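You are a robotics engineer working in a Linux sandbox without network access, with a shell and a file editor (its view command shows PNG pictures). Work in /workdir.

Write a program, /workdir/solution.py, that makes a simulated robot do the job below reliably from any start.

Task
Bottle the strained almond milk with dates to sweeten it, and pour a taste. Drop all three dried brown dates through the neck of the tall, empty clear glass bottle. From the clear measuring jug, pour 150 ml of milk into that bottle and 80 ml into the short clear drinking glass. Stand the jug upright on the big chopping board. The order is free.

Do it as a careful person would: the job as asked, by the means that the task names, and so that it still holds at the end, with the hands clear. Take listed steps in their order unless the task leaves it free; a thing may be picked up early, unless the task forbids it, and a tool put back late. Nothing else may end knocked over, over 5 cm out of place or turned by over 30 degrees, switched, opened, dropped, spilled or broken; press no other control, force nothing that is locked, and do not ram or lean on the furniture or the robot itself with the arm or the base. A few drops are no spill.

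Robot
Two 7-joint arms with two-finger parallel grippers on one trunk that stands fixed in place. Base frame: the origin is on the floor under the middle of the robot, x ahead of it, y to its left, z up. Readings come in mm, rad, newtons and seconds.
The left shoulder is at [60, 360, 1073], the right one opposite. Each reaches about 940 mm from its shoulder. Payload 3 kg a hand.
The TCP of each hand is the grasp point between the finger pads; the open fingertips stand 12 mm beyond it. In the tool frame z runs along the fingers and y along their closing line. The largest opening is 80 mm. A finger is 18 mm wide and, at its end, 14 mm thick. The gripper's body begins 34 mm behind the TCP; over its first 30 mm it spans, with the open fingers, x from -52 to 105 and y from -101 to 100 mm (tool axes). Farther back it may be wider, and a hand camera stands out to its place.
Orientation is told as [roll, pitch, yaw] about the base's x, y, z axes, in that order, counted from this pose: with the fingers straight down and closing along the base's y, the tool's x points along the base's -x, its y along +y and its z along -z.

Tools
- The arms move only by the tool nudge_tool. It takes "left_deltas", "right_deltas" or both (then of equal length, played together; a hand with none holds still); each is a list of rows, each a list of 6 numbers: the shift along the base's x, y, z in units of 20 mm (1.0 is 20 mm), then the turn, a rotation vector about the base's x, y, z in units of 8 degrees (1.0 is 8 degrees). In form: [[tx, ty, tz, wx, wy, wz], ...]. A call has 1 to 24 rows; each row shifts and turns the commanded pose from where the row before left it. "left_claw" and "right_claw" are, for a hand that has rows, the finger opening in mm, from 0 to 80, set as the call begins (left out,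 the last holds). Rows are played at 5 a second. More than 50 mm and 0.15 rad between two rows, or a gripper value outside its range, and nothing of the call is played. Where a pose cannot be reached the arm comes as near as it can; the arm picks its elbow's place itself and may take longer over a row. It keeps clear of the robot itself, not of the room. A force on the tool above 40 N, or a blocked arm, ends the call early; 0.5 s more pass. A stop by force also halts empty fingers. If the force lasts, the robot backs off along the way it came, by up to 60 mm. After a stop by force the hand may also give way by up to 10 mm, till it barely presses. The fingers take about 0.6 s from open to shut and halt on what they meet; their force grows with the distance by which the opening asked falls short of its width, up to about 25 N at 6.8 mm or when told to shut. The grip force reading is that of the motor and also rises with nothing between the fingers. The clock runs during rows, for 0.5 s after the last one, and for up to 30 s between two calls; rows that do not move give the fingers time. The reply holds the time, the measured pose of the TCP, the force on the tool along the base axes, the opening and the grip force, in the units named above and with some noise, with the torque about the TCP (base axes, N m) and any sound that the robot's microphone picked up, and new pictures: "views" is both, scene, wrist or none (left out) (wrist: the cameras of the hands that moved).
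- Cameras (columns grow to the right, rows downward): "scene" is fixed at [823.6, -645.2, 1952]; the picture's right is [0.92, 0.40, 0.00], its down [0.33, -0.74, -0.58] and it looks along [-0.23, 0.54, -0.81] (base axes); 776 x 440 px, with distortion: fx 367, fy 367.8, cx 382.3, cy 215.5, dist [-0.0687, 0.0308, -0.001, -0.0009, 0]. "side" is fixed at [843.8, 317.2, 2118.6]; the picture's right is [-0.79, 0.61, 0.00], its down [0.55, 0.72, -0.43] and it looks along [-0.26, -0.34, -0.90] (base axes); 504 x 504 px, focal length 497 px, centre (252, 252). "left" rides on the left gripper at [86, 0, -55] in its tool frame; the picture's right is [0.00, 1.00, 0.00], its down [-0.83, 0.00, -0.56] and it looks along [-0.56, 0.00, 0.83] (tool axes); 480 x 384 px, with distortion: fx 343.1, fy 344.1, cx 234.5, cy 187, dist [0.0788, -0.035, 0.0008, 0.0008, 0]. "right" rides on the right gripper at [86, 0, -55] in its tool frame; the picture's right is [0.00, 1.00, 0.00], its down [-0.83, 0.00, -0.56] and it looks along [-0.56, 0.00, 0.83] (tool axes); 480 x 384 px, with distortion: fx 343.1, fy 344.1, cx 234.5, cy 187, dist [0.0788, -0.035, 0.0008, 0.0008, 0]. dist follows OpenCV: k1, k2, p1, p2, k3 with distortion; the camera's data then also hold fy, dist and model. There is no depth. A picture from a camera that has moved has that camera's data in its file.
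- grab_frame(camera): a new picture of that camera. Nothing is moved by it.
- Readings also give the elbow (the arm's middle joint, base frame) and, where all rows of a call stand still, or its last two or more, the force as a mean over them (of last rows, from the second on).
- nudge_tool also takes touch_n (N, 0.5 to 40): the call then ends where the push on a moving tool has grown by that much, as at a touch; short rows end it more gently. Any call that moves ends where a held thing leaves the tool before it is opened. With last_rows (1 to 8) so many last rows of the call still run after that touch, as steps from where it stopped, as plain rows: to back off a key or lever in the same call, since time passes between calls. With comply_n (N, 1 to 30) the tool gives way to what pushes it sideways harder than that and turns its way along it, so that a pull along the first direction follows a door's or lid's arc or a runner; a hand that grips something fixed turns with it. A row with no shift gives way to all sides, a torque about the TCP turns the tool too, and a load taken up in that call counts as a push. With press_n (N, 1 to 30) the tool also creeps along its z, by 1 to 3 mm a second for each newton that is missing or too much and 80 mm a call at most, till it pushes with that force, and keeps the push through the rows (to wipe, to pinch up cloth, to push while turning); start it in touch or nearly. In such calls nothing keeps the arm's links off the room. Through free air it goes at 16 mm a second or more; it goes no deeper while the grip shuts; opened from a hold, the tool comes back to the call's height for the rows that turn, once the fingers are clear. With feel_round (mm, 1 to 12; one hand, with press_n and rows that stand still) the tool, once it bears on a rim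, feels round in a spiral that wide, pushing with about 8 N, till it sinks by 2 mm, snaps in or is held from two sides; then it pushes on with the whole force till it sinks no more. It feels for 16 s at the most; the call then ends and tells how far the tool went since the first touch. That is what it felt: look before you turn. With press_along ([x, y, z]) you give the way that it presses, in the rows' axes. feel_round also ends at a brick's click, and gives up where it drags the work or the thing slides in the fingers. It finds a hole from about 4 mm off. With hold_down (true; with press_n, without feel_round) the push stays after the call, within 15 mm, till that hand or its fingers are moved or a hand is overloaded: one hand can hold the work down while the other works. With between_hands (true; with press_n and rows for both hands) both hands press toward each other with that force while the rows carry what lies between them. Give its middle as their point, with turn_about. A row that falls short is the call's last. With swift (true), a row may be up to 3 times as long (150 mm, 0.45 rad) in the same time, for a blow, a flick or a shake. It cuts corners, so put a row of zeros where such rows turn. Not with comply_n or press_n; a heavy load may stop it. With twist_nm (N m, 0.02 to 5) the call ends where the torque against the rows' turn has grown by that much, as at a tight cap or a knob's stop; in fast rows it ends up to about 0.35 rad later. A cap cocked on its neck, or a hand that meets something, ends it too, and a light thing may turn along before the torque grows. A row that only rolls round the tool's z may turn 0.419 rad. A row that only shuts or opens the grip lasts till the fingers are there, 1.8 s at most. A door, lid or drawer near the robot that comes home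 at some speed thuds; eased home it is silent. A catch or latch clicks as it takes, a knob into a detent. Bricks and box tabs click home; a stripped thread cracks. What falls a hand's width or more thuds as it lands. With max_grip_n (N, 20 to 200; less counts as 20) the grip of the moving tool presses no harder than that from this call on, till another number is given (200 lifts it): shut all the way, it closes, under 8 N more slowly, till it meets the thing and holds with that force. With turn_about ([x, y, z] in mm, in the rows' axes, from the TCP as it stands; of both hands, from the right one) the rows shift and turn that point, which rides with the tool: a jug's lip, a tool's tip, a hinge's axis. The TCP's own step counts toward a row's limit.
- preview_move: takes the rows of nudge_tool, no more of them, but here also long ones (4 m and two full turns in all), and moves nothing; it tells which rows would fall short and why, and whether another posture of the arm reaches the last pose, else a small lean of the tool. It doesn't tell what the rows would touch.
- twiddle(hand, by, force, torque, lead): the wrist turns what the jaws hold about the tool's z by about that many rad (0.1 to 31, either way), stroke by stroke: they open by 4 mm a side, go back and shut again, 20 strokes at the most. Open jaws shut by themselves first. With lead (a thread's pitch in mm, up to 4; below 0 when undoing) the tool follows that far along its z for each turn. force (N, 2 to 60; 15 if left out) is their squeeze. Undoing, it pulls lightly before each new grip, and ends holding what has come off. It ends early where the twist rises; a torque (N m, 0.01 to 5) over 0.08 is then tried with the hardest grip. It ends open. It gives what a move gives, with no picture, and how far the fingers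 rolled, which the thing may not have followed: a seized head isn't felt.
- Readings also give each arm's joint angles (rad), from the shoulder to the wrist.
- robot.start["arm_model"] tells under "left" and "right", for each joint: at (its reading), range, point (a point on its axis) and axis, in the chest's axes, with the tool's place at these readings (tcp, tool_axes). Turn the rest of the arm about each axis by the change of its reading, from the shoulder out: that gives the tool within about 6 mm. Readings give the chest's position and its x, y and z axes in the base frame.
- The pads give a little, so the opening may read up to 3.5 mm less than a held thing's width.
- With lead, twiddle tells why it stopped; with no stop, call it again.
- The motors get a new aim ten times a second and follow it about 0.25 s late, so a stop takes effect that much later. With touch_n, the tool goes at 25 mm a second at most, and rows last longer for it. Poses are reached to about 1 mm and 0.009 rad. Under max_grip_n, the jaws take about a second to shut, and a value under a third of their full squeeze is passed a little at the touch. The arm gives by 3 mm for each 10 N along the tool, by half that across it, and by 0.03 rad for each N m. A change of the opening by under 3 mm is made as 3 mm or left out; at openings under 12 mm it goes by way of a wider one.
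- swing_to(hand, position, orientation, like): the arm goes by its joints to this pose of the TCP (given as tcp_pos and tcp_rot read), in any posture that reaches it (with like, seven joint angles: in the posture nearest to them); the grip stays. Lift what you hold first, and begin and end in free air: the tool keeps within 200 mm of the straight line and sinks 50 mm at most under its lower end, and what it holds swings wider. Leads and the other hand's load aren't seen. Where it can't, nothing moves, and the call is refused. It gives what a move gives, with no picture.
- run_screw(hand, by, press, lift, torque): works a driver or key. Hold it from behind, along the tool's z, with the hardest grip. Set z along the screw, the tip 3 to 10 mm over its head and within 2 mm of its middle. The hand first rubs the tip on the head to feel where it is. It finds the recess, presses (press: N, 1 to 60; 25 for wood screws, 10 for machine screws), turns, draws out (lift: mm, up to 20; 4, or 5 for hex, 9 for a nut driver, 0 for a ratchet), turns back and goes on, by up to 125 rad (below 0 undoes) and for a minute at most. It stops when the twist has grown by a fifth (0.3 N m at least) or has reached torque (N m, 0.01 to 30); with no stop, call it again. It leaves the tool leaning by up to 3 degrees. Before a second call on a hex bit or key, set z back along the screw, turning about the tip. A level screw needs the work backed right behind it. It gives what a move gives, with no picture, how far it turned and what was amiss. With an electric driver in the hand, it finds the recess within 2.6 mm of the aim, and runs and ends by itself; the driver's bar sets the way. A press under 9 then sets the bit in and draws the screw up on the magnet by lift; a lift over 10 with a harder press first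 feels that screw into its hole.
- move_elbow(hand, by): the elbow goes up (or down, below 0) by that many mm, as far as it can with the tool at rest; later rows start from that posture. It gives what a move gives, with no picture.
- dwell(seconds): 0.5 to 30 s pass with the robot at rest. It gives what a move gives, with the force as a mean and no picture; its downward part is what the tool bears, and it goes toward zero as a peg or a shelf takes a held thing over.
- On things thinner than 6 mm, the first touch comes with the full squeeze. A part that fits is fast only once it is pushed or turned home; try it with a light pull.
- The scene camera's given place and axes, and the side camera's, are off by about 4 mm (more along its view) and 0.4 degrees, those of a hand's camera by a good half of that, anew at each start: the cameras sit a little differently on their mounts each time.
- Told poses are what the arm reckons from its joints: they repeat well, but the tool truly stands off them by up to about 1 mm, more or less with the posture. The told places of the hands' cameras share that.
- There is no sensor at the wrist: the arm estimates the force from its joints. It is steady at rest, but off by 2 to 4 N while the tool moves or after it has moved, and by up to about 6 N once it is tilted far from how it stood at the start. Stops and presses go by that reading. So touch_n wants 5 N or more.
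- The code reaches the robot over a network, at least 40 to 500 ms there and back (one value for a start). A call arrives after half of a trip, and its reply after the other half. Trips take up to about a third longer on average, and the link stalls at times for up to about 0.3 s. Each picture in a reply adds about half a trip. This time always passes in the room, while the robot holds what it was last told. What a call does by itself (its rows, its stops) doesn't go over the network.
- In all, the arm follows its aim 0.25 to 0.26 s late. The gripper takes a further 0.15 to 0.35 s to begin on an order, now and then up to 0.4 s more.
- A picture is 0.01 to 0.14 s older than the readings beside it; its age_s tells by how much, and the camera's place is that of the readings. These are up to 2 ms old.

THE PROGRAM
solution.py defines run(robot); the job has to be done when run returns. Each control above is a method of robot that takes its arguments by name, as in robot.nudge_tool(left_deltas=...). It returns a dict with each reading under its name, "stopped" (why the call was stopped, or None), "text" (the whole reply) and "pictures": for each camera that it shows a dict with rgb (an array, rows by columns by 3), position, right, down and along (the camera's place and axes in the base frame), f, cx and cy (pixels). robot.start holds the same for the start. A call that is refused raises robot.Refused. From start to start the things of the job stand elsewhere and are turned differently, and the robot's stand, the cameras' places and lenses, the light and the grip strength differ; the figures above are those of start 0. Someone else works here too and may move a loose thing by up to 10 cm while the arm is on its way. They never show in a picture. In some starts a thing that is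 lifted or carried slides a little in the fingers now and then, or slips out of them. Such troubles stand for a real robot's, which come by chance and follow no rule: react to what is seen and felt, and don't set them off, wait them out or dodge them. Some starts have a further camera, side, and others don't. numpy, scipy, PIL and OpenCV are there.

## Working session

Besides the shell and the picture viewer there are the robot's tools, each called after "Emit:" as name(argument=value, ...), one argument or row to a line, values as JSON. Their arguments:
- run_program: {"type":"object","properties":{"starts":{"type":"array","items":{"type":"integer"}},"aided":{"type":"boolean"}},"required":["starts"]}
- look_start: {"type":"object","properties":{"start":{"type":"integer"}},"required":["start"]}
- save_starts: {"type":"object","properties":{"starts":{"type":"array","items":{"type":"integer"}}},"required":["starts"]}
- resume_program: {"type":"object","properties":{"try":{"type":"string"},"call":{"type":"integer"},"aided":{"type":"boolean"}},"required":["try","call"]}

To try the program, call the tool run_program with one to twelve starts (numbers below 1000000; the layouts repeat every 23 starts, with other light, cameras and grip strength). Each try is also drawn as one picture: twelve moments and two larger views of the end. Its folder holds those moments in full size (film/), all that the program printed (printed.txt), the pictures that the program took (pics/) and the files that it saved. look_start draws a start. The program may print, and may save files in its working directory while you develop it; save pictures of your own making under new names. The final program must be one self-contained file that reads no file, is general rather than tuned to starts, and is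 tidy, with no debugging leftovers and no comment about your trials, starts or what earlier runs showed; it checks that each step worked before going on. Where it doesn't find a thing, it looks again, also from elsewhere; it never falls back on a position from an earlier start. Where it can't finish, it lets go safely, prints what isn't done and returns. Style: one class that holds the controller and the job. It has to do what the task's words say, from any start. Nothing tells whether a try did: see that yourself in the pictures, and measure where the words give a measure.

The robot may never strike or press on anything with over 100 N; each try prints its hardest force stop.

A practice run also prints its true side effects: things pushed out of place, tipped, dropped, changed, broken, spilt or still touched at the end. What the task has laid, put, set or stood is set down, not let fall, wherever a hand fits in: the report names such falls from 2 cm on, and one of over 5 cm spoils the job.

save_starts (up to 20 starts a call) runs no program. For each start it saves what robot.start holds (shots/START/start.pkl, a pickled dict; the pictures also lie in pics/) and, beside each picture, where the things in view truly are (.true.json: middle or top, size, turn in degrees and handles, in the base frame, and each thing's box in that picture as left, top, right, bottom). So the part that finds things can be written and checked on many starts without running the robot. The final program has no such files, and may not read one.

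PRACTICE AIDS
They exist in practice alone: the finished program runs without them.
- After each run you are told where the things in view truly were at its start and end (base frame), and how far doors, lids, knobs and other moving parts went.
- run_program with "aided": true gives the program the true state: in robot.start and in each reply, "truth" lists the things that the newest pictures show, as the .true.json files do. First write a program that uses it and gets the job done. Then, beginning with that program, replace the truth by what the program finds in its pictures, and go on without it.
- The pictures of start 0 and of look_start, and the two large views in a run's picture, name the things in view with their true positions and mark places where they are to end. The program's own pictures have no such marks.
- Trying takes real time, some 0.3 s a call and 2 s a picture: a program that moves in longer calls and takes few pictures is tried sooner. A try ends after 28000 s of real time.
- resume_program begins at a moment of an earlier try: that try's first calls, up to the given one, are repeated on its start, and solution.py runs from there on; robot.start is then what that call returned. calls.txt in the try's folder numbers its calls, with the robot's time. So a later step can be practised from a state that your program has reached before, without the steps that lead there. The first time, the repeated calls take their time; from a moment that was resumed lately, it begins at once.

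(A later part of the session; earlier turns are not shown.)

```bash
cd /workdir; mkdir -p dev; cat > dev/tab.py <<'E'
import pickle, json, glob
for s in range(40):
    d=pickle.load(open(f'shots/{s}/start.pkl','rb'))
    th={}
    for f in glob.glob(f'shots/{s}/pics/*.true.json'):
        for t in json.load(open(f))['things']:
            th[(t['name'],tuple(t['centre']))]=t
    print('==',s, list(d['pictures'].keys()), d['left_tcp_pos'], d['right_tcp_pos'], d['chest position'], d['pictures']['scene']['position'], d['pictures']['scene']['f'], d['pictures']['scene']['rgb'].shape, d['pictures']['left']['f'], d['pictures']['left']['rgb'].shape)
    for k in sorted(th):
        t=th[k]
        print('   ',t['name'][:12].ljust(12),t['centre'],t['size'],t['yaw'],t['tilt'],t['foot_top_z'],t.get('handles',''))
E
python3 dev/tab.py | head -215
```

```text
== 0 ['scene', 'right', 'left', 'side'] [322.3, 94.2, 1437.8] [313.5, -121.3, 1472.3] [-0.1, -0.2, 1073.1] [ 823.6 -645.2 1952. ] 367.0 (440, 776, 3) 343.1 (384, 480, 3)
    big chopping [708.0, -117.0, 910.0] [440.0, 560.0, 20.0] 90.0 0 [900.0, 920.0] 
    dried date   [700.0, -199.0, 928.0] [40.0, 20.0, 17.0] 90.0 10 [916.0, 940.0] 
    dried date   [759.0, -71.0, 928.0] [40.0, 20.0, 17.0] 90.0 11 [916.0, 940.0] 
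    dried date   [792.0, -198.0, 927.0] [40.0, 20.0, 17.0] 91.0 15 [913.0, 941.0] 
    drinking gla [544.0, 203.0, 955.0] [72.0, 70.0, 109.0] -172.0 0 [900.0, 1009.0] 
    glass bottle [589.0, 28.0, 1038.0] [88.0, 88.0, 236.0] 90.0 0 [920.0, 1156.0] 
    measuring ju [793.0, 223.0, 972.0] [173.0, 120.0, 145.0] -160.0 0 [900.0, 1045.0] [[718.0, 196.0, 980.0]]
== 1 ['scene', 'right', 'left', 'side'] [385.4, 142.5, 1413.4] [431.0, -222.7, 1389.5] [-0.1, -0.0, 1073.1] [1036.1  650.3 1815.4] 517.2 (440, 776, 3) 343.1 (384, 480, 3)
    big chopping [708.0, -117.0, 910.0] [440.0, 560.0, 20.0] 90.0 0 [900.0, 920.0] 
    dried date   [700.0, -199.0, 928.0] [40.0, 20.0, 17.0] 90.0 10 [916.0, 940.0] 
    dried date   [759.0, -71.0, 928.0] [40.0, 20.0, 17.0] 90.0 11 [916.0, 940.0] 
    dried date   [792.0, -198.0, 927.0] [40.0, 20.0, 17.0] 91.0 15 [913.0, 941.0] 
    drinking gla [514.0, 200.0, 955.0] [72.0, 70.0, 109.0] -32.0 0 [900.0, 1009.0] 
    glass bottle [589.0, 28.0, 1038.0] [88.0, 88.0, 236.0] 90.0 0 [920.0, 1156.0] 
    measuring ju [746.0, 205.0, 972.0] [173.0, 120.0, 145.0] 163.0 0 [900.0, 1045.0] [[669.0, 228.0, 980.0]]
== 2 ['scene', 'right', 'left', 'side'] [451.6, 177.7, 1366.8] [402.8, -270.1, 1416.8] [0.1, -0.0, 1073.0] [1062.8  711.2 2226.1] 562.0 (440, 776, 3) 343.1 (384, 480, 3)
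    big chopping [706.0, -204.0, 910.0] [440.0, 560.0, 20.0] 89.0 0 [900.0, 920.0] 
    dried date   [696.0, -285.0, 928.0] [40.0, 20.0, 17.0] 88.0 10 [916.0, 940.0] 
    dried date   [759.0, -160.0, 928.0] [40.0, 20.0, 17.0] 89.0 11 [915.0, 940.0] 
    dried date   [787.0, -288.0, 927.0] [40.0, 20.0, 17.0] 89.0 15 [913.0, 941.0] 
    drinking gla [586.0, 187.0, 955.0] [72.0, 70.0, 109.0] 110.0 0 [900.0, 1009.0] 
    glass bottle [592.0, -55.0, 1038.0] [88.0, 88.0, 236.0] 88.0 0 [920.0, 1156.0] 
    measuring ju [721.0, 190.0, 972.0] [173.0, 120.0, 145.0] 90.0 0 [900.0, 1045.0] [[721.0, 270.0, 980.0]]
== 3 ['scene', 'right', 'left', 'side'] [300.8, 149.6, 1483.2] [381.5, -151.8, 1430.3] [0.0, -0.0, 1073.0] [ 412.8  741.7 1776. ] 510.2 (440, 776, 3) 343.1 (384, 480, 3)
    big chopping [708.0, -117.0, 910.0] [440.0, 560.0, 20.0] 90.0 0 [900.0, 920.0] 
    dried date   [700.0, -199.0, 928.0] [40.0, 20.0, 17.0] 90.0 10 [916.0, 940.0] 
    dried date   [759.0, -71.0, 928.0] [40.0, 20.0, 17.0] 90.0 11 [916.0, 940.0] 
    dried date   [792.0, -198.0, 927.0] [40.0, 20.0, 17.0] 91.0 15 [913.0, 941.0] 
    drinking gla [585.0, 216.0, 955.0] [72.0, 70.0, 109.0] 23.0 0 [900.0, 1009.0] 
    glass bottle [589.0, 28.0, 1038.0] [88.0, 88.0, 236.0] 90.0 0 [920.0, 1156.0] 
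    measuring ju [764.0, 212.0, 972.0] [173.0, 120.0, 145.0] -172.0 0 [900.0, 1045.0] [[684.0, 200.0, 980.0]]
== 4 ['scene', 'right', 'left', 'side'] [390.1, 129.5, 1419.4] [354.9, -206.5, 1456.4] [0.1, 0.1, 1073.1] [1048.4 -572.4 1947.7] 337.8 (440, 776, 3) 343.1 (384, 480, 3)
    big chopping [708.0, -167.0, 910.0] [440.0, 560.0, 20.0] 90.0 0 [900.0, 920.0] 
    dried date   [700.0, -249.0, 928.0] [40.0, 20.0, 17.0] 90.0 10 [916.0, 940.0] 
    dried date   [759.0, -121.0, 928.0] [40.0, 20.0, 17.0] 90.0 11 [916.0, 940.0] 
    dried date   [792.0, -248.0, 927.0] [40.0, 20.0, 17.0] 91.0 15 [913.0, 941.0] 
    drinking gla [616.0, 141.0, 955.0] [72.0, 70.0, 109.0] -5.0 0 [900.0, 1009.0] 
    glass bottle [589.0, -22.0, 1038.0] [88.0, 88.0, 236.0] 90.0 0 [920.0, 1156.0] 
    measuring ju [761.0, 148.0, 972.0] [173.0, 120.0, 145.0] -177.0 0 [900.0, 1045.0] [[681.0, 144.0, 980.0]]
== 5 ['scene', 'right', 'left', 'side'] [493.8, 175.5, 1366.7] [309.5, -131.2, 1483.6] [0.1, 0.2, 1073.0] [ 750.9 -994.1 2101.6] 544.5 (440, 776, 3) 343.1 (384, 480, 3)
    big chopping [550.0, -103.0, 910.0] [440.0, 560.0, 20.0] -85.0 0 [900.0, 920.0] 
    dried date   [461.0, -28.0, 927.0] [40.0, 20.0, 17.0] -85.0 15 [913.0, 941.0] 
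    dried date   [502.0, -152.0, 928.0] [40.0, 20.0, 17.0] -85.0 11 [915.0, 940.0] 
    dried date   [552.0, -21.0, 928.0] [40.0, 20.0, 17.0] -86.0 10 [916.0, 940.0] 
    drinking gla [382.0, 275.0, 955.0] [72.0, 70.0, 109.0] -114.0 0 [900.0, 1009.0] 
    glass bottle [679.0, -239.0, 1038.0] [88.0, 88.0, 236.0] -86.0 0 [920.0, 1156.0] 
    measuring ju [701.0, 254.0, 972.0] [173.0, 120.0, 145.0] -21.0 0 [900.0, 1045.0] [[776.0, 225.0, 980.0]]
== 6 ['scene', 'right', 'left', 'side'] [435.3, 214.9, 1393.2] [307.5, -135.8, 1481.5] [0.1, -0.2, 1073.2] [ 952.8  524.5 1979.8] 413.4 (440, 776, 3) 343.1 (384, 480, 3)
    big chopping [758.0, -117.0, 910.0] [440.0, 560.0, 20.0] 90.0 0 [900.0, 920.0] 
    dried date   [750.0, -199.0, 928.0] [40.0, 20.0, 17.0] 90.0 10 [916.0, 940.0] 
    dried date   [809.0, -71.0, 928.0] [40.0, 20.0, 17.0] 90.0 11 [916.0, 940.0] 
    dried date   [842.0, -198.0, 927.0] [40.0, 20.0, 17.0] 91.0 15 [913.0, 941.0] 
    drinking gla [644.0, 222.0, 955.0] [72.0, 70.0, 109.0] 123.0 0 [900.0, 1009.0] 
    glass bottle [639.0, 28.0, 1038.0] [88.0, 88.0, 236.0] 90.0 0 [920.0, 1156.0] 
    measuring ju [873.0, 208.0, 972.0] [173.0, 120.0, 145.0] 179.0 0 [900.0, 1045.0] [[793.0, 209.0, 980.0]]
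== 7 ['scene', 'right', 'left', 'side'] [325.8, 82.1, 1447.2] [439.7, -204.4, 1408.4] [-0.0, 0.1, 1072.9] [1094.1  595.4 1917.2] 492.1 (440, 776, 3) 343.1 (384, 480, 3)
    big chopping [730.0, -153.0, 910.0] [440.0, 560.0, 20.0] 105.0 0 [900.0, 920.0] 
    dried date   [743.0, -234.0, 928.0] [40.0, 20.0, 17.0] 104.0 10 [916.0, 940.0] 
    dried date   [768.0, -96.0, 928.0] [40.0, 20.0, 17.0] 105.0 11 [915.0, 940.0] 
    dried date   [831.0, -211.0, 927.0] [40.0, 20.0, 17.0] 105.0 15 [913.0, 941.0] 
    drinking gla [545.0, 230.0, 955.0] [72.0, 70.0, 109.0] -161.0 0 [900.0, 1009.0] 
    glass bottle [578.0, -42.0, 1038.0] [88.0, 88.0, 236.0] 105.0 0 [920.0, 1156.0] 
    measuring ju [771.0, 240.0, 972.0] [173.0, 120.0, 145.0] 90.0 0 [900.0, 1045.0] [[771.0, 320.0, 980.0]]
== 8 ['scene', 'right', 'left', 'side'] [382.1, 150.1, 1441.2] [446.8, -260.4, 1413.7] [-0.0, 0.2, 1073.0] [1257.4 -214.2 1952.3] 356.5 (440, 776, 3) 343.1 (384, 480, 3)
    big chopping [651.0, -182.0, 910.0] [440.0, 560.0, 20.0] 93.0 0 [900.0, 920.0] 
    dried date   [648.0, -264.0, 928.0] [40.0, 20.0, 17.0] 93.0 10 [916.0, 940.0] 
    dried date   [700.0, -134.0, 928.0] [40.0, 20.0, 17.0] 93.0 11 [915.0, 940.0] 
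    dried date   [739.0, -259.0, 927.0] [40.0, 20.0, 17.0] 94.0 15 [913.0, 941.0] 
    drinking gla [510.0, 159.0, 955.0] [72.0, 70.0, 109.0] 176.0 0 [900.0, 1009.0] 
    glass bottle [525.0, -43.0, 1038.0] [88.0, 88.0, 236.0] 93.0 0 [920.0, 1156.0] 
    measuring ju [840.0, 189.0, 972.0] [173.0, 120.0, 145.0] -158.0 0 [900.0, 1045.0] [[766.0, 159.0, 980.0]]
== 9 ['scene', 'right', 'left', 'side'] [304.1, 143.0, 1457.6] [321.4, -96.8, 1430.7] [0.0, 0.1, 1073.0] [1453.6  123.9 1752.5] 419.2 (440, 776, 3) 343.1 (384, 480, 3)
    big chopping [708.0, -67.0, 910.0] [440.0, 560.0, 20.0] 90.0 0 [900.0, 920.0] 
    dried date   [701.0, -148.0, 928.0] [40.0, 20.0, 17.0] 90.0 10 [916.0, 940.0] 
    dried date   [759.0, -21.0, 928.0] [40.0, 20.0, 17.0] 90.0 11 [916.0, 940.0] 
    dried date   [792.0, -148.0, 927.0] [40.0, 20.0, 17.0] 91.0 15 [913.0, 941.0] 
    drinking gla [543.0, 274.0, 955.0] [72.0, 70.0, 109.0] -148.0 0 [900.0, 1009.0] 
    glass bottle [589.0, 78.0, 1038.0] [88.0, 88.0, 236.0] 90.0 0 [920.0, 1156.0] 
    measuring ju [860.0, 249.0, 972.0] [173.0, 120.0, 145.0] 176.0 0 [900.0, 1045.0] [[780.0, 254.0, 980.0]]
== 10 ['scene', 'right', 'left', 'side'] [327.9, 75.9, 1457.3] [522.2, -308.1, 1387.7] [0.1, 0.0, 1072.9] [1422.8 -261.4 1783.9] 358.0 (440, 776, 3) 343.1 (384, 480, 3)
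    big chopping [661.0, -158.0, 910.0] [440.0, 560.0, 20.0] 97.0 0 [900.0, 920.0] 
    dried date   [663.0, -240.0, 928.0] [40.0, 20.0, 17.0] 97.0 10 [916.0, 940.0] 
    dried date   [706.0, -107.0, 928.0] [40.0, 20.0, 17.0] 97.0 11 [915.0, 940.0] 
    dried date   [754.0, -229.0, 927.0] [40.0, 20.0, 17.0] 98.0 15 [913.0, 941.0] 
    drinking gla [473.0, 155.0, 955.0] [72.0, 70.0, 109.0] -179.0 0 [900.0, 1009.0] 
    glass bottle [526.0, -28.0, 1038.0] [88.0, 88.0, 236.0] 97.0 0 [920.0, 1156.0] 
    measuring ju [744.0, 213.0, 972.0] [173.0, 120.0, 145.0] 154.0 0 [900.0, 1045.0] [[671.0, 248.0, 980.0]]
== 11 ['scene', 'right', 'left', 'side'] [310.2, 128.2, 1456.3] [378.2, -161.9, 1428.4] [-0.0, -0.0, 1073.0] [1462.5 -279.1 1700.7] 350.5 (440, 776, 3) 343.1 (384, 480, 3)
    big chopping [708.0, -117.0, 910.0] [440.0, 560.0, 20.0] 90.0 0 [900.0, 920.0] 
    dried date   [700.0, -199.0, 928.0] [40.0, 20.0, 17.0] 90.0 10 [916.0, 940.0] 
    dried date   [759.0, -71.0, 928.0] [40.0, 20.0, 17.0] 90.0 11 [916.0, 940.0] 
    dried date   [792.0, -198.0, 927.0] [40.0, 20.0, 17.0] 91.0 15 [913.0, 941.0] 
    drinking gla [525.0, 223.0, 955.0] [72.0, 70.0, 109.0] 100.0 0 [900.0, 1009.0] 
    glass bottle [589.0, 28.0, 1038.0] [88.0, 88.0, 236.0] 90.0 0 [920.0, 1156.0] 
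    measuring ju [770.0, 216.0, 972.0] [173.0, 120.0, 145.0] 149.0 0 [900.0, 1045.0] [[702.0, 257.0, 980.0]]
== 12 ['scene', 'right', 'left', 'side'] [454.1, 170.0, 1393.3] [369.8, -179.1, 1447.8] [0.2, -0.1, 1072.7] [ 606.9 1080.5 1975.9] 562.0 (440, 776, 3) 343.1 (384, 480, 3)
    big chopping [708.0, -117.0, 910.0] [440.0, 560.0, 20.0] 90.0 0 [900.0, 920.0] 
    dried date   [700.0, -199.0, 928.0] [40.0, 20.0, 17.0] 90.0 10 [916.0, 940.0] 
    dried date   [759.0, -71.0, 928.0] [40.0, 20.0, 17.0] 90.0 11 [916.0, 940.0] 
    dried date   [792.0, -198.0, 927.0] [40.0, 20.0, 17.0] 91.0 15 [913.0, 941.0] 
    drinking gla [602.0, 170.0, 955.0] [72.0, 70.0, 109.0] -90.0 0 [900.0, 1009.0] 
    glass bottle [589.0, 28.0, 1038.0] [88.0, 88.0, 236.0] 90.0 0 [920.0, 1156.0] 
    measuring ju [912.0, 225.0, 972.0] [173.0, 120.0, 145.0] 79.0 0 [900.0, 1045.0] [[928.0, 304.0, 980.0]]
== 13 ['scene', 'right', 'left', 'side'] [473.7, 104.6, 1366.1] [298.5, -153.6, 1470.2] [-0.1, -0.0, 1073.1] [ 883.9 -633.2 1972.7] 365.5 (440, 776, 3) 343.1 (384, 480, 3)
    big chopping [658.0, -167.0, 910.0] [440.0, 560.0, 20.0] 90.0 0 [900.0, 920.0] 
    bottle lid   [476.0, 23.0, 926.0] [54.0, 54.0, 12.0] 90.0 0 [920.0, 932.0] 
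    dried date   [650.0, -249.0, 928.0] [40.0, 20.0, 17.0] 90.0 10 [916.0, 940.0] 
    dried date   [709.0, -121.0, 928.0] [40.0, 20.0, 17.0] 90.0 11 [916.0, 940.0] 
    dried date   [742.0, -248.0, 927.0] [40.0, 20.0, 17.0] 91.0 15 [913.0, 941.0] 
    drinking gla [464.0, 139.0, 955.0] [72.0, 70.0, 109.0] 32.0 0 [900.0, 1009.0] 
    glass bottle [539.0, -22.0, 1038.0] [88.0, 88.0, 236.0] 90.0 0 [920.0, 1156.0] 
    measuring ju [739.0, 173.0, 972.0] [173.0, 120.0, 145.0] -177.0 0 [900.0, 1045.0] [[659.0, 169.0, 980.0]]
== 14 ['scene', 'right', 'left', 'side'] [380.0, 154.3, 1423.1] [379.8, -155.7, 1435.3] [-0.1, 0.0, 1072.9] [1131.1 -598.5 1872. ] 336.9 (440, 776, 3) 343.1 (384, 480, 3)
    big chopping [730.0, -116.0, 910.0] [440.0, 560.0, 20.0] 93.0 0 [900.0, 920.0] 
    dried date   [726.0, -198.0, 928.0] [40.0, 20.0, 17.0] 92.0 10 [916.0, 940.0] 
    dried date   [779.0, -68.0, 928.0] [40.0, 20.0, 17.0] 93.0 11 [915.0, 940.0] 
    dried date   [817.0, -194.0, 927.0] [40.0, 20.0, 17.0] 93.0 15 [913.0, 941.0] 
    drinking gla [667.0, 182.0, 955.0] [72.0, 70.0, 109.0] 94.0 0 [900.0, 1009.0] 
    glass bottle [606.0, 24.0, 1038.0] [88.0, 88.0, 236.0] 92.0 0 [920.0, 1156.0] 
    measuring ju [819.0, 215.0, 972.0] [173.0, 120.0, 145.0] -6.0 0 [900.0, 1045.0] [[898.0, 207.0, 980.0]]
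== 15 ['scene', 'right', 'left', 'side'] [313.5, 120.1, 1467.1] [322.0, -93.4, 1447.6] [-0.0, -0.2, 1073.1] [1205.7 -507.  1864.6] 321.7 (440, 776, 3) 343.1 (384, 480, 3)
    big chopping [758.0, -67.0, 910.0] [440.0, 560.0, 20.0] 90.0 0 [900.0, 920.0] 
    dried date   [750.0, -149.0, 928.0] [40.0, 20.0, 17.0] 90.0 10 [916.0, 940.0] 
    dried date   [809.0, -21.0, 928.0] [40.0, 20.0, 17.0] 90.0 11 [916.0, 940.0] 
    dried date   [842.0, -148.0, 927.0] [40.0, 20.0, 17.0] 91.0 15 [913.0, 941.0] 
    drinking gla [670.0, 233.0, 955.0] [72.0, 70.0, 109.0] 77.0 0 [900.0, 1009.0] 
    glass bottle [639.0, 78.0, 1038.0] [88.0, 88.0, 236.0] 90.0 0 [920.0, 1156.0] 
    measuring ju [872.0, 264.0, 972.0] [173.0, 120.0, 145.0] -23.0 0 [900.0, 1045.0] [[946.0, 232.0, 980.0]]
== 16 ['scene', 'right', 'left', 'side'] [479.1, 228.1, 1389.6] [312.5, -124.1, 1447.8] [0.1, -0.2, 1073.3] [1373.2  229.4 1830.7] 403.8 (440, 776, 3) 343.1 (384, 480, 3)
    big chopping [708.0, -117.0, 910.0] [440.0, 560.0, 20.0] 90.0 0 [900.0, 920.0] 
    dried date   [700.0, -199.0, 928.0] [40.0, 20.0, 17.0] 90.0 10 [916.0, 940.0] 
    dried date   [759.0, -71.0, 928.0] [40.0, 20.0, 17.0] 90.0 11 [916.0, 940.0] 
    dried date   [792.0, -198.0, 927.0] [40.0, 20.0, 17.0] 91.0 15 [913.0, 941.0] 
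    drinking gla [483.0, 182.0, 955.0] [72.0, 70.0, 109.0] 135.0 0 [900.0, 1009.0] 
    glass bottle [589.0, 28.0, 1038.0] [88.0, 88.0, 236.0] 90.0 0 [920.0, 1156.0] 
    measuring ju [877.0, 224.0, 972.0] [173.0, 120.0, 145.0] -158.0 0 [900.0, 1045.0] [[803.0, 194.0, 980.0]]
== 17 ['scene', 'right', 'left', 'side'] [394.7, 113.3, 1392.1] [367.5, -182.9, 1448.0] [0.1, 0.0, 1072.9] [ 740.7  789.4 1713.9] 469.2 (440, 776, 3) 343.1 (384, 480, 3)
    big chopping [708.0, -167.0, 910.0] [440.0, 560.0, 20.0] 90.0 0 [900.0, 920.0] 
    dried date   [700.0, -249.0, 928.0] [40.0, 20.0, 17.0] 90.0 10 [916.0, 940.0] 
    dried date   [759.0, -121.0, 928.0] [40.0, 20.0, 17.0] 90.0 11 [916.0, 940.0] 
    dried date   [792.0, -248.0, 927.0] [40.0, 20.0, 17.0] 91.0 15 [913.0, 941.0] 
    drinking gla [530.0, 146.0, 955.0] [72.0, 70.0, 109.0] 70.0 0 [900.0, 1009.0] 
    glass bottle [589.0, -22.0, 1038.0] [88.0, 88.0, 236.0] 90.0 0 [920.0, 1156.0] 
    measuring ju [870.0, 165.0, 972.0] [173.0, 120.0, 145.0] -99.0 0 [900.0, 1045.0] [[858.0, 85.0, 980.0]]
== 18 ['scene', 'right', 'left', 'side'] [381.2, 152.9, 1418.0] [290.0, -169.2, 1483.3] [-0.2, 0.1, 1073.0] [1283.1 -563.7 1806.9] 332.6 (440, 776, 3) 343.1 (384, 480, 3)
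    big chopping [688.0, -173.0, 910.0] [440.0, 560.0, 20.0] 85.0 0 [900.0, 920.0] 
    dried date   [673.0, -254.0, 928.0] [40.0, 20.0, 17.0] 85.0 10 [916.0, 940.0] 
    dried date   [743.0, -132.0, 928.0] [40.0, 20.0, 17.0] 85.0 11 [915.0, 940.0] 
    dried date   [764.0, -262.0, 927.0] [40.0, 20.0, 17.0] 85.0 15 [913.0, 941.0] 
    drinking gla [590.0, 174.0, 955.0] [72.0, 70.0, 109.0] 49.0 0 [900.0, 1009.0] 
    glass bottle [583.0, -18.0, 1038.0] [88.0, 88.0, 236.0] 85.0 0 [920.0, 1156.0] 
    measuring ju [778.0, 243.0, 972.0] [173.0, 120.0, 145.0] 178.0 0 [900.0, 1045.0] [[698.0, 246.0, 980.0]]
== 19 ['scene', 'right', 'left', 'side'] [466.3, 133.6, 1367.2] [422.5, -239.0, 1403.5] [-0.0, 0.0, 1072.8] [ 582.3 -897.5 1764.1] 427.1 (440, 776, 3) 343.1 (384, 480, 3)
    big chopping [640.0, -168.0, 910.0] [440.0, 560.0, 20.0] 95.0 0 [900.0, 920.0] 
    dried date   [639.0, -250.0, 928.0] [40.0, 20.0, 17.0] 94.0 10 [916.0, 940.0] 
    dried date   [687.0, -119.0, 928.0] [40.0, 20.0, 17.0] 95.0 11 [915.0, 940.0] 
    dried date   [729.0, -243.0, 927.0] [40.0, 20.0, 17.0] 95.0 15 [913.0, 941.0] 
    drinking gla [525.0, 153.0, 955.0] [72.0, 70.0, 109.0] -47.0 0 [900.0, 1009.0] 
    glass bottle [510.0, -32.0, 1038.0] [88.0, 88.0, 236.0] 94.0 0 [920.0, 1156.0] 
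    measuring ju [671.0, 190.0, 972.0] [173.0, 120.0, 145.0] 90.0 0 [900.0, 1045.0] [[671.0, 270.0, 980.0]]
== 20 ['scene', 'right', 'left', 'side'] [427.8, 229.5, 1399.1] [320.2, -100.4, 1447.9] [0.1, -0.0, 1073.1] [ 976.9  590.8 1995.9] 439.3 (440, 776, 3) 343.1 (384, 480, 3)
    big chopping [758.0, -67.0, 910.0] [440.0, 560.0, 20.0] 90.0 0 [900.0, 920.0] 
    dried date   [750.0, -149.0, 928.0] [40.0, 20.0, 17.0] 90.0 10 [916.0, 940.0] 
    dried date   [809.0, -21.0, 928.0] [40.0, 20.0, 17.0] 90.0 11 [916.0, 940.0] 
    dried date   [842.0, -148.0, 927.0] [40.0, 20.0, 17.0] 91.0 15 [913.0, 941.0] 
    drinking gla [626.0, 260.0, 955.0] [72.0, 70.0, 109.0] -42.0 0 [900.0, 1009.0] 
    glass bottle [639.0, 78.0, 1038.0] [88.0, 88.0, 236.0] 90.0 0 [920.0, 1156.0] 
    measuring ju [771.0, 290.0, 972.0] [173.0, 120.0, 145.0] 90.0 0 [900.0, 1045.0] [[771.0, 370.0, 980.0]]
== 21 ['scene', 'right', 'left', 'side'] [309.8, 129.2, 1461.3] [430.3, -223.7, 1432.3] [-0.1, 0.0, 1073.0] [ 935.2  776.3 1713.8] 495.1 (440, 776, 3) 343.1 (384, 480, 3)
    big chopping [708.0, -117.0, 910.0] [440.0, 560.0, 20.0] 90.0 0 [900.0, 920.0] 
    dried date   [700.0, -199.0, 928.0] [40.0, 20.0, 17.0] 90.0 10 [916.0, 940.0] 
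    dried date   [759.0, -71.0, 928.0] [40.0, 20.0, 17.0] 90.0 11 [916.0, 940.0] 
    dried date   [792.0, -198.0, 927.0] [40.0, 20.0, 17.0] 91.0 15 [913.0, 941.0] 
    drinking gla [509.0, 162.0, 955.0] [72.0, 70.0, 109.0] 2.0 0 [900.0, 1009.0] 
    glass bottle [589.0, 28.0, 1038.0] [88.0, 88.0, 236.0] 90.0 0 [920.0, 1156.0] 
    measuring ju [747.0, 218.0, 972.0] [173.0, 120.0, 145.0] -175.0 0 [900.0, 1045.0] [[667.0, 210.0, 980.0]]
== 22 ['scene', 'right', 'left', 'side'] [321.7, 96.2, 1430.8] [387.1, -136.1, 1433.1] [0.1, -0.1, 1073.2] [1087.2 -451.5 1970.1] 339.2 (440, 776, 3) 343.1 (384, 480, 3)
    big chopping [708.0, -117.0, 910.0] [440.0, 560.0, 20.0] 90.0 0 [900.0, 920.0] 
    dried date   [701.0, -198.0, 928.0] [40.0, 20.0, 17.0] 90.0 10 [916.0, 940.0] 
    dried date   [759.0, -71.0, 928.0] [40.0, 20.0, 17.0] 90.0 11 [916.0, 940.0] 
    dried date   [792.0, -198.0, 927.0] [40.0, 20.0, 17.0] 91.0 15 [913.0, 941.0] 
    drinking gla [610.0, 230.0, 955.0] [72.0, 70.0, 109.0] -38.0 0 [900.0, 1009.0] 
    glass bottle [589.0, 28.0, 1038.0] [88.0, 88.0, 236.0] 90.0 0 [920.0, 1156.0] 
    measuring ju [939.0, 235.0, 972.0] [173.0, 120.0, 145.0] -96.0 0 [900.0, 1045.0] [[930.0, 155.0, 980.0]]
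== 23 ['scene', 'right', 'left', 'side'] [456.8, 163.1, 1402.1] [445.6, -192.4, 1393.0] [-0.1, -0.1, 1073.0] [1462.6   51.5 1764.3] 426.7 (440, 776, 3) 343.1 (384, 480, 3)
    big chopping [708.0, -117.0, 910.0] [440.0, 560.0, 20.0] 90.0 0 [900.0, 920.0] 
    dried date   [700.0, -199.0, 928.0] [40.0, 20.0, 17.0] 90.0 10 [916.0, 940.0] 
    dried date   [759.0, -71.0, 928.0] [40.0, 20.0, 17.0] 90.0 11 [916.0, 940.0] 
    dried date   [792.0, -198.0, 927.0] [40.0, 20.0, 17.0] 91.0 15 [913.0, 941.0] 
    drinking gla [544.0, 203.0, 955.0] [72.0, 70.0, 109.0] -172.0 0 [900.0, 1009.0] 
    glass bottle [589.0, 28.0, 1038.0] [88.0, 88.0, 236.0] 90.0 0 [920.0, 1156.0] 
    measuring ju [793.0, 223.0, 972.0] [173.0, 120.0, 145.0] -160.0 0 [900.0, 1045.0] [[718.0, 196.0, 980.0]]
== 24 ['scene', 'right', 'left', 'side'] [443.5, 197.2, 1410.3] [305.7, -138.9, 1481.3] [0.1, 0.0, 1073.0] [ 906.3  759.7 1755.3] 469.4 (440, 776, 3) 343.1 (384, 480, 3)
    big chopping [708.0, -117.0, 910.0] [440.0, 560.0, 20.0] 90.0 0 [900.0, 920.0] 
    dried date   [700.0, -199.0, 928.0] [40.0, 20.0, 17.0] 90.0 10 [916.0, 940.0] 
    dried date   [759.0, -71.0, 928.0] [40.0, 20.0, 17.0] 90.0 11 [916.0, 940.0] 
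    dried date   [792.0, -198.0, 927.0] [40.0, 20.0, 17.0] 91.0 15 [913.0, 941.0] 
    drinking gla [514.0, 200.0, 955.0] [72.0, 70.0, 109.0] -32.0 0 [900.0, 1009.0] 
    glass bottle [589.0, 28.0, 1038.0] [88.0, 88.0, 236.0] 90.0 0 [920.0, 1156.0] 
    measuring ju [746.0, 205.0, 972.0] [173.0, 120.0, 145.0] 163.0 0 [900.0, 1045.0] [[669.0, 228.0, 980.0]]
== 25 ['scene', 'right', 'left', 'side'] [476.8, 92.5, 1367.0] [428.7, -226.9, 1412.6] [0.0, -0.1, 1073.2] [ 890.6 -724.2 1933.9] 377.4 (440, 776, 3) 343.1 (384, 480, 3)
    big chopping [706.0, -204.0, 910.0] [440.0, 560.0, 20.0] 89.0 0 [900.0, 920.0] 
    dried date   [696.0, -285.0, 928.0] [40.0, 20.0, 17.0] 88.0 10 [916.0, 940.0] 
    dried date   [759.0, -160.0, 928.0] [40.0, 20.0, 17.0] 89.0 11 [915.0, 940.0] 
    dried date   [787.0, -288.0, 927.0] [40.0, 20.0, 17.0] 89.0 15 [913.0, 941.0] 
    drinking gla [586.0, 187.0, 955.0] [72.0, 70.0, 109.0] 110.0 0 [900.0, 1009.0] 
    glass bottle [592.0, -55.0, 1038.0] [88.0, 88.0, 236.0] 88.0 0 [920.0, 1156.0] 
    measuring ju [721.0, 190.0, 972.0] [173.0, 120.0, 145.0] 90.0 0 [900.0, 1045.0] [[721.0, 270.0, 980.0]]
== 26 ['scene', 'right', 'left', 'side'] [442.9, 199.7, 1421.3] [491.1, -191.9, 1390.2] [0.0, -0.1, 1073.0] [ 718.7  825.4 1675.4] 502.4 (440, 776, 3) 343.1 (384, 480, 3)
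    big chopping [708.0, -117.0, 910.0] [440.0, 560.0, 20.0] 90.0 0 [900.0, 920.0] 
    dried date   [700.0, -199.0, 928.0] [40.0, 20.0, 17.0] 90.0 10 [916.0, 940.0] 
    dried date   [759.0, -71.0, 928.0] [40.0, 20.0, 17.0] 90.0 11 [916.0, 940.0] 
    dried date   [792.0, -198.0, 927.0] [40.0, 20.0, 17.0] 91.0 15 [913.0, 941.0] 
    drinking gla [585.0, 216.0, 955.0] [72.0, 70.0, 109.0] 23.0 0 [900.0, 1009.0] 
```

```bash
cd /workdir; cat > dev/mont.py <<'E'
import pickle, numpy as np, cv2, sys
def load(s): return pickle.load(open(f'/workdir/shots/{s}/start.pkl','rb'))
for k,ss in enumerate([range(0,6),range(6,12),range(12,18),range(18,24)]):
    ims=[]
    for s in ss:
        im=load(s)['pictures']['scene']['rgb'][:,:,::-1].copy()
        cv2.putText(im,str(s),(10,30),0,1,(0,255,0),2)
        ims.append(im)
    m=np.vstack([np.hstack(ims[i:i+2]) for i in range(0,6,2)])
    cv2.imwrite(f'/workdir/dev/m_scene{k}.png',m)
for s in range(40):
    print(s,list(load(s)['pictures'].keys()))
E
python3 dev/mont.py | grep -v side
```

```text
(no output)
```

View /workdir/dev/m_scene0.png

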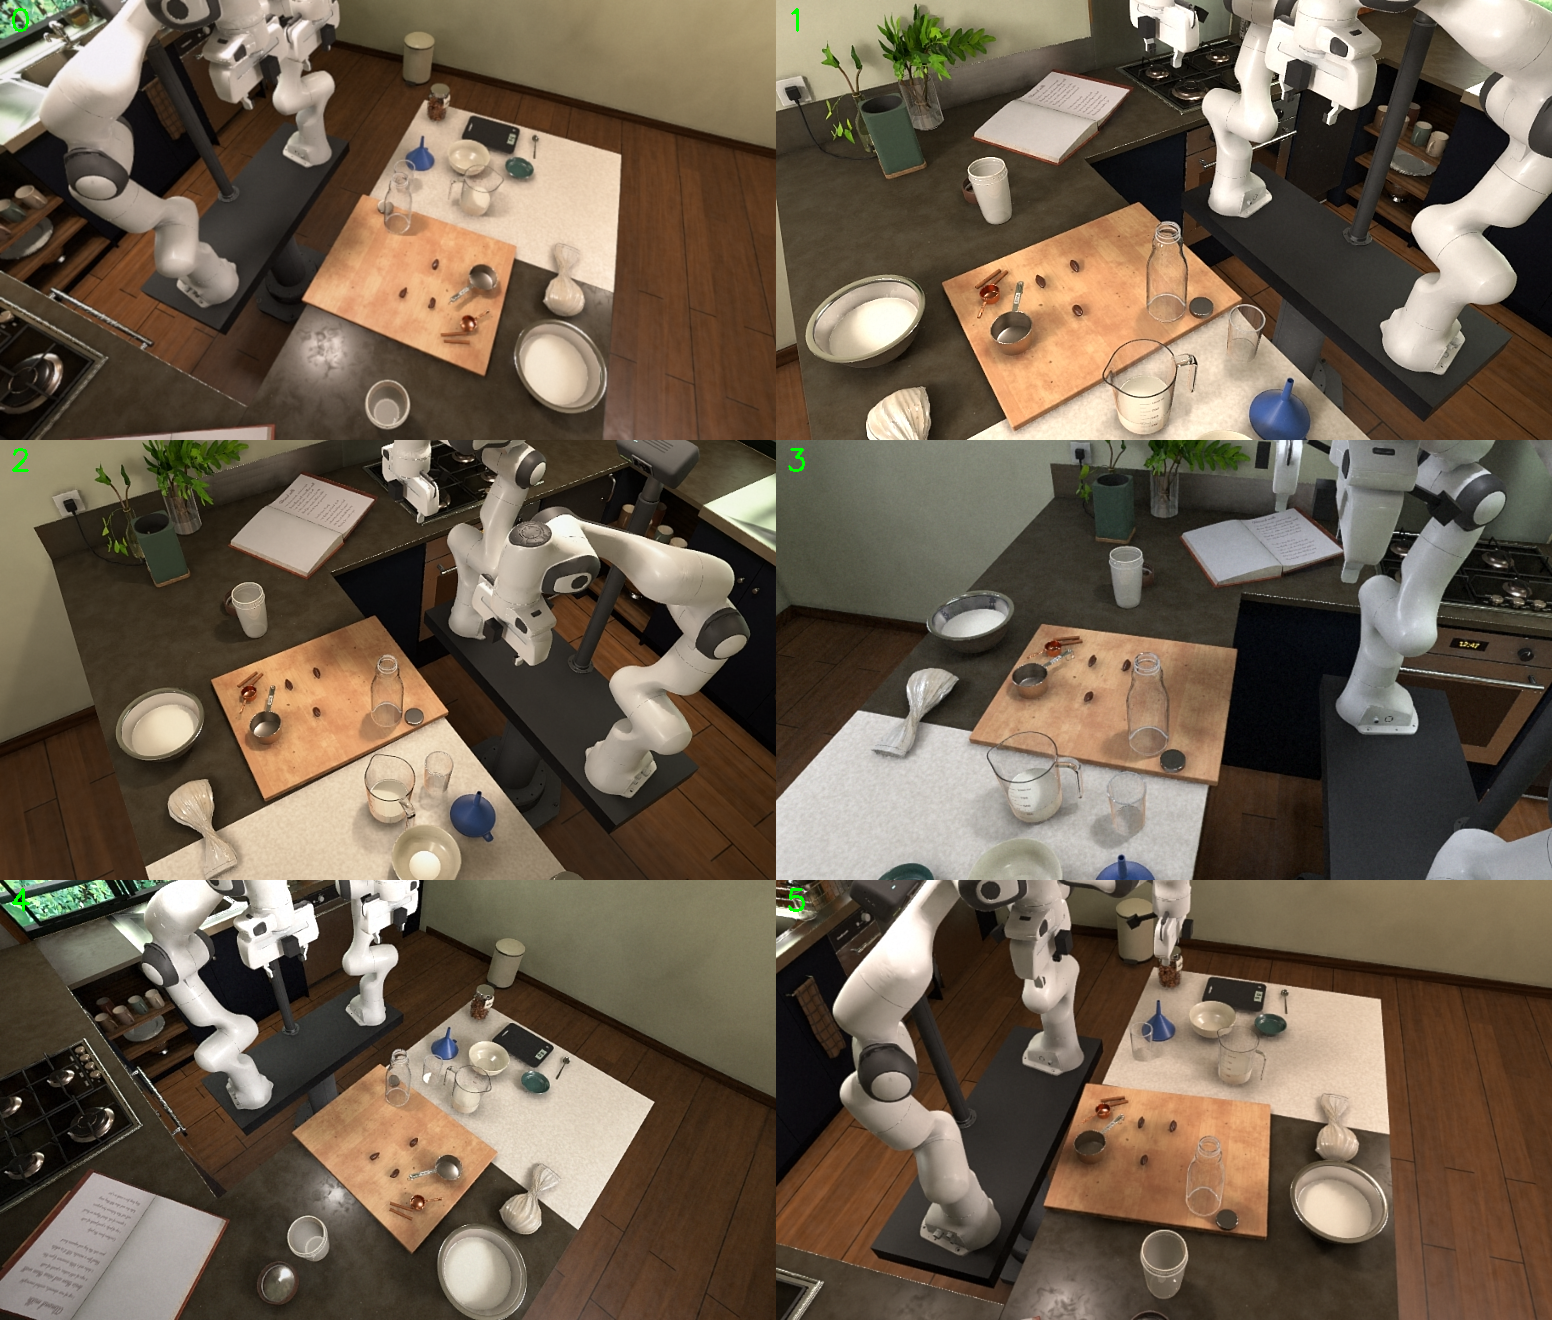

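```bash
cd /workdir; cat > dev/mont2.py <<'E'
import pickle, numpy as np, cv2, sys
def load(s): return pickle.load(open(f'/workdir/shots/{s}/start.pkl','rb'))
for k,ss in enumerate([range(0,12),range(12,24)]):
    ims=[]
    for s in ss:
        im=load(s)['pictures']['left']['rgb'][:,:,::-1].copy()
        cv2.putText(im,str(s),(10,30),0,1,(0,255,0),2)
        ims.append(im)
    m=np.vstack([np.hstack(ims[i:i+4]) for i in range(0,12,4)])
    cv2.imwrite(f'/workdir/dev/m_left{k}.png',m)
E
python3 dev/mont2.py
```

```text
(no output)
```

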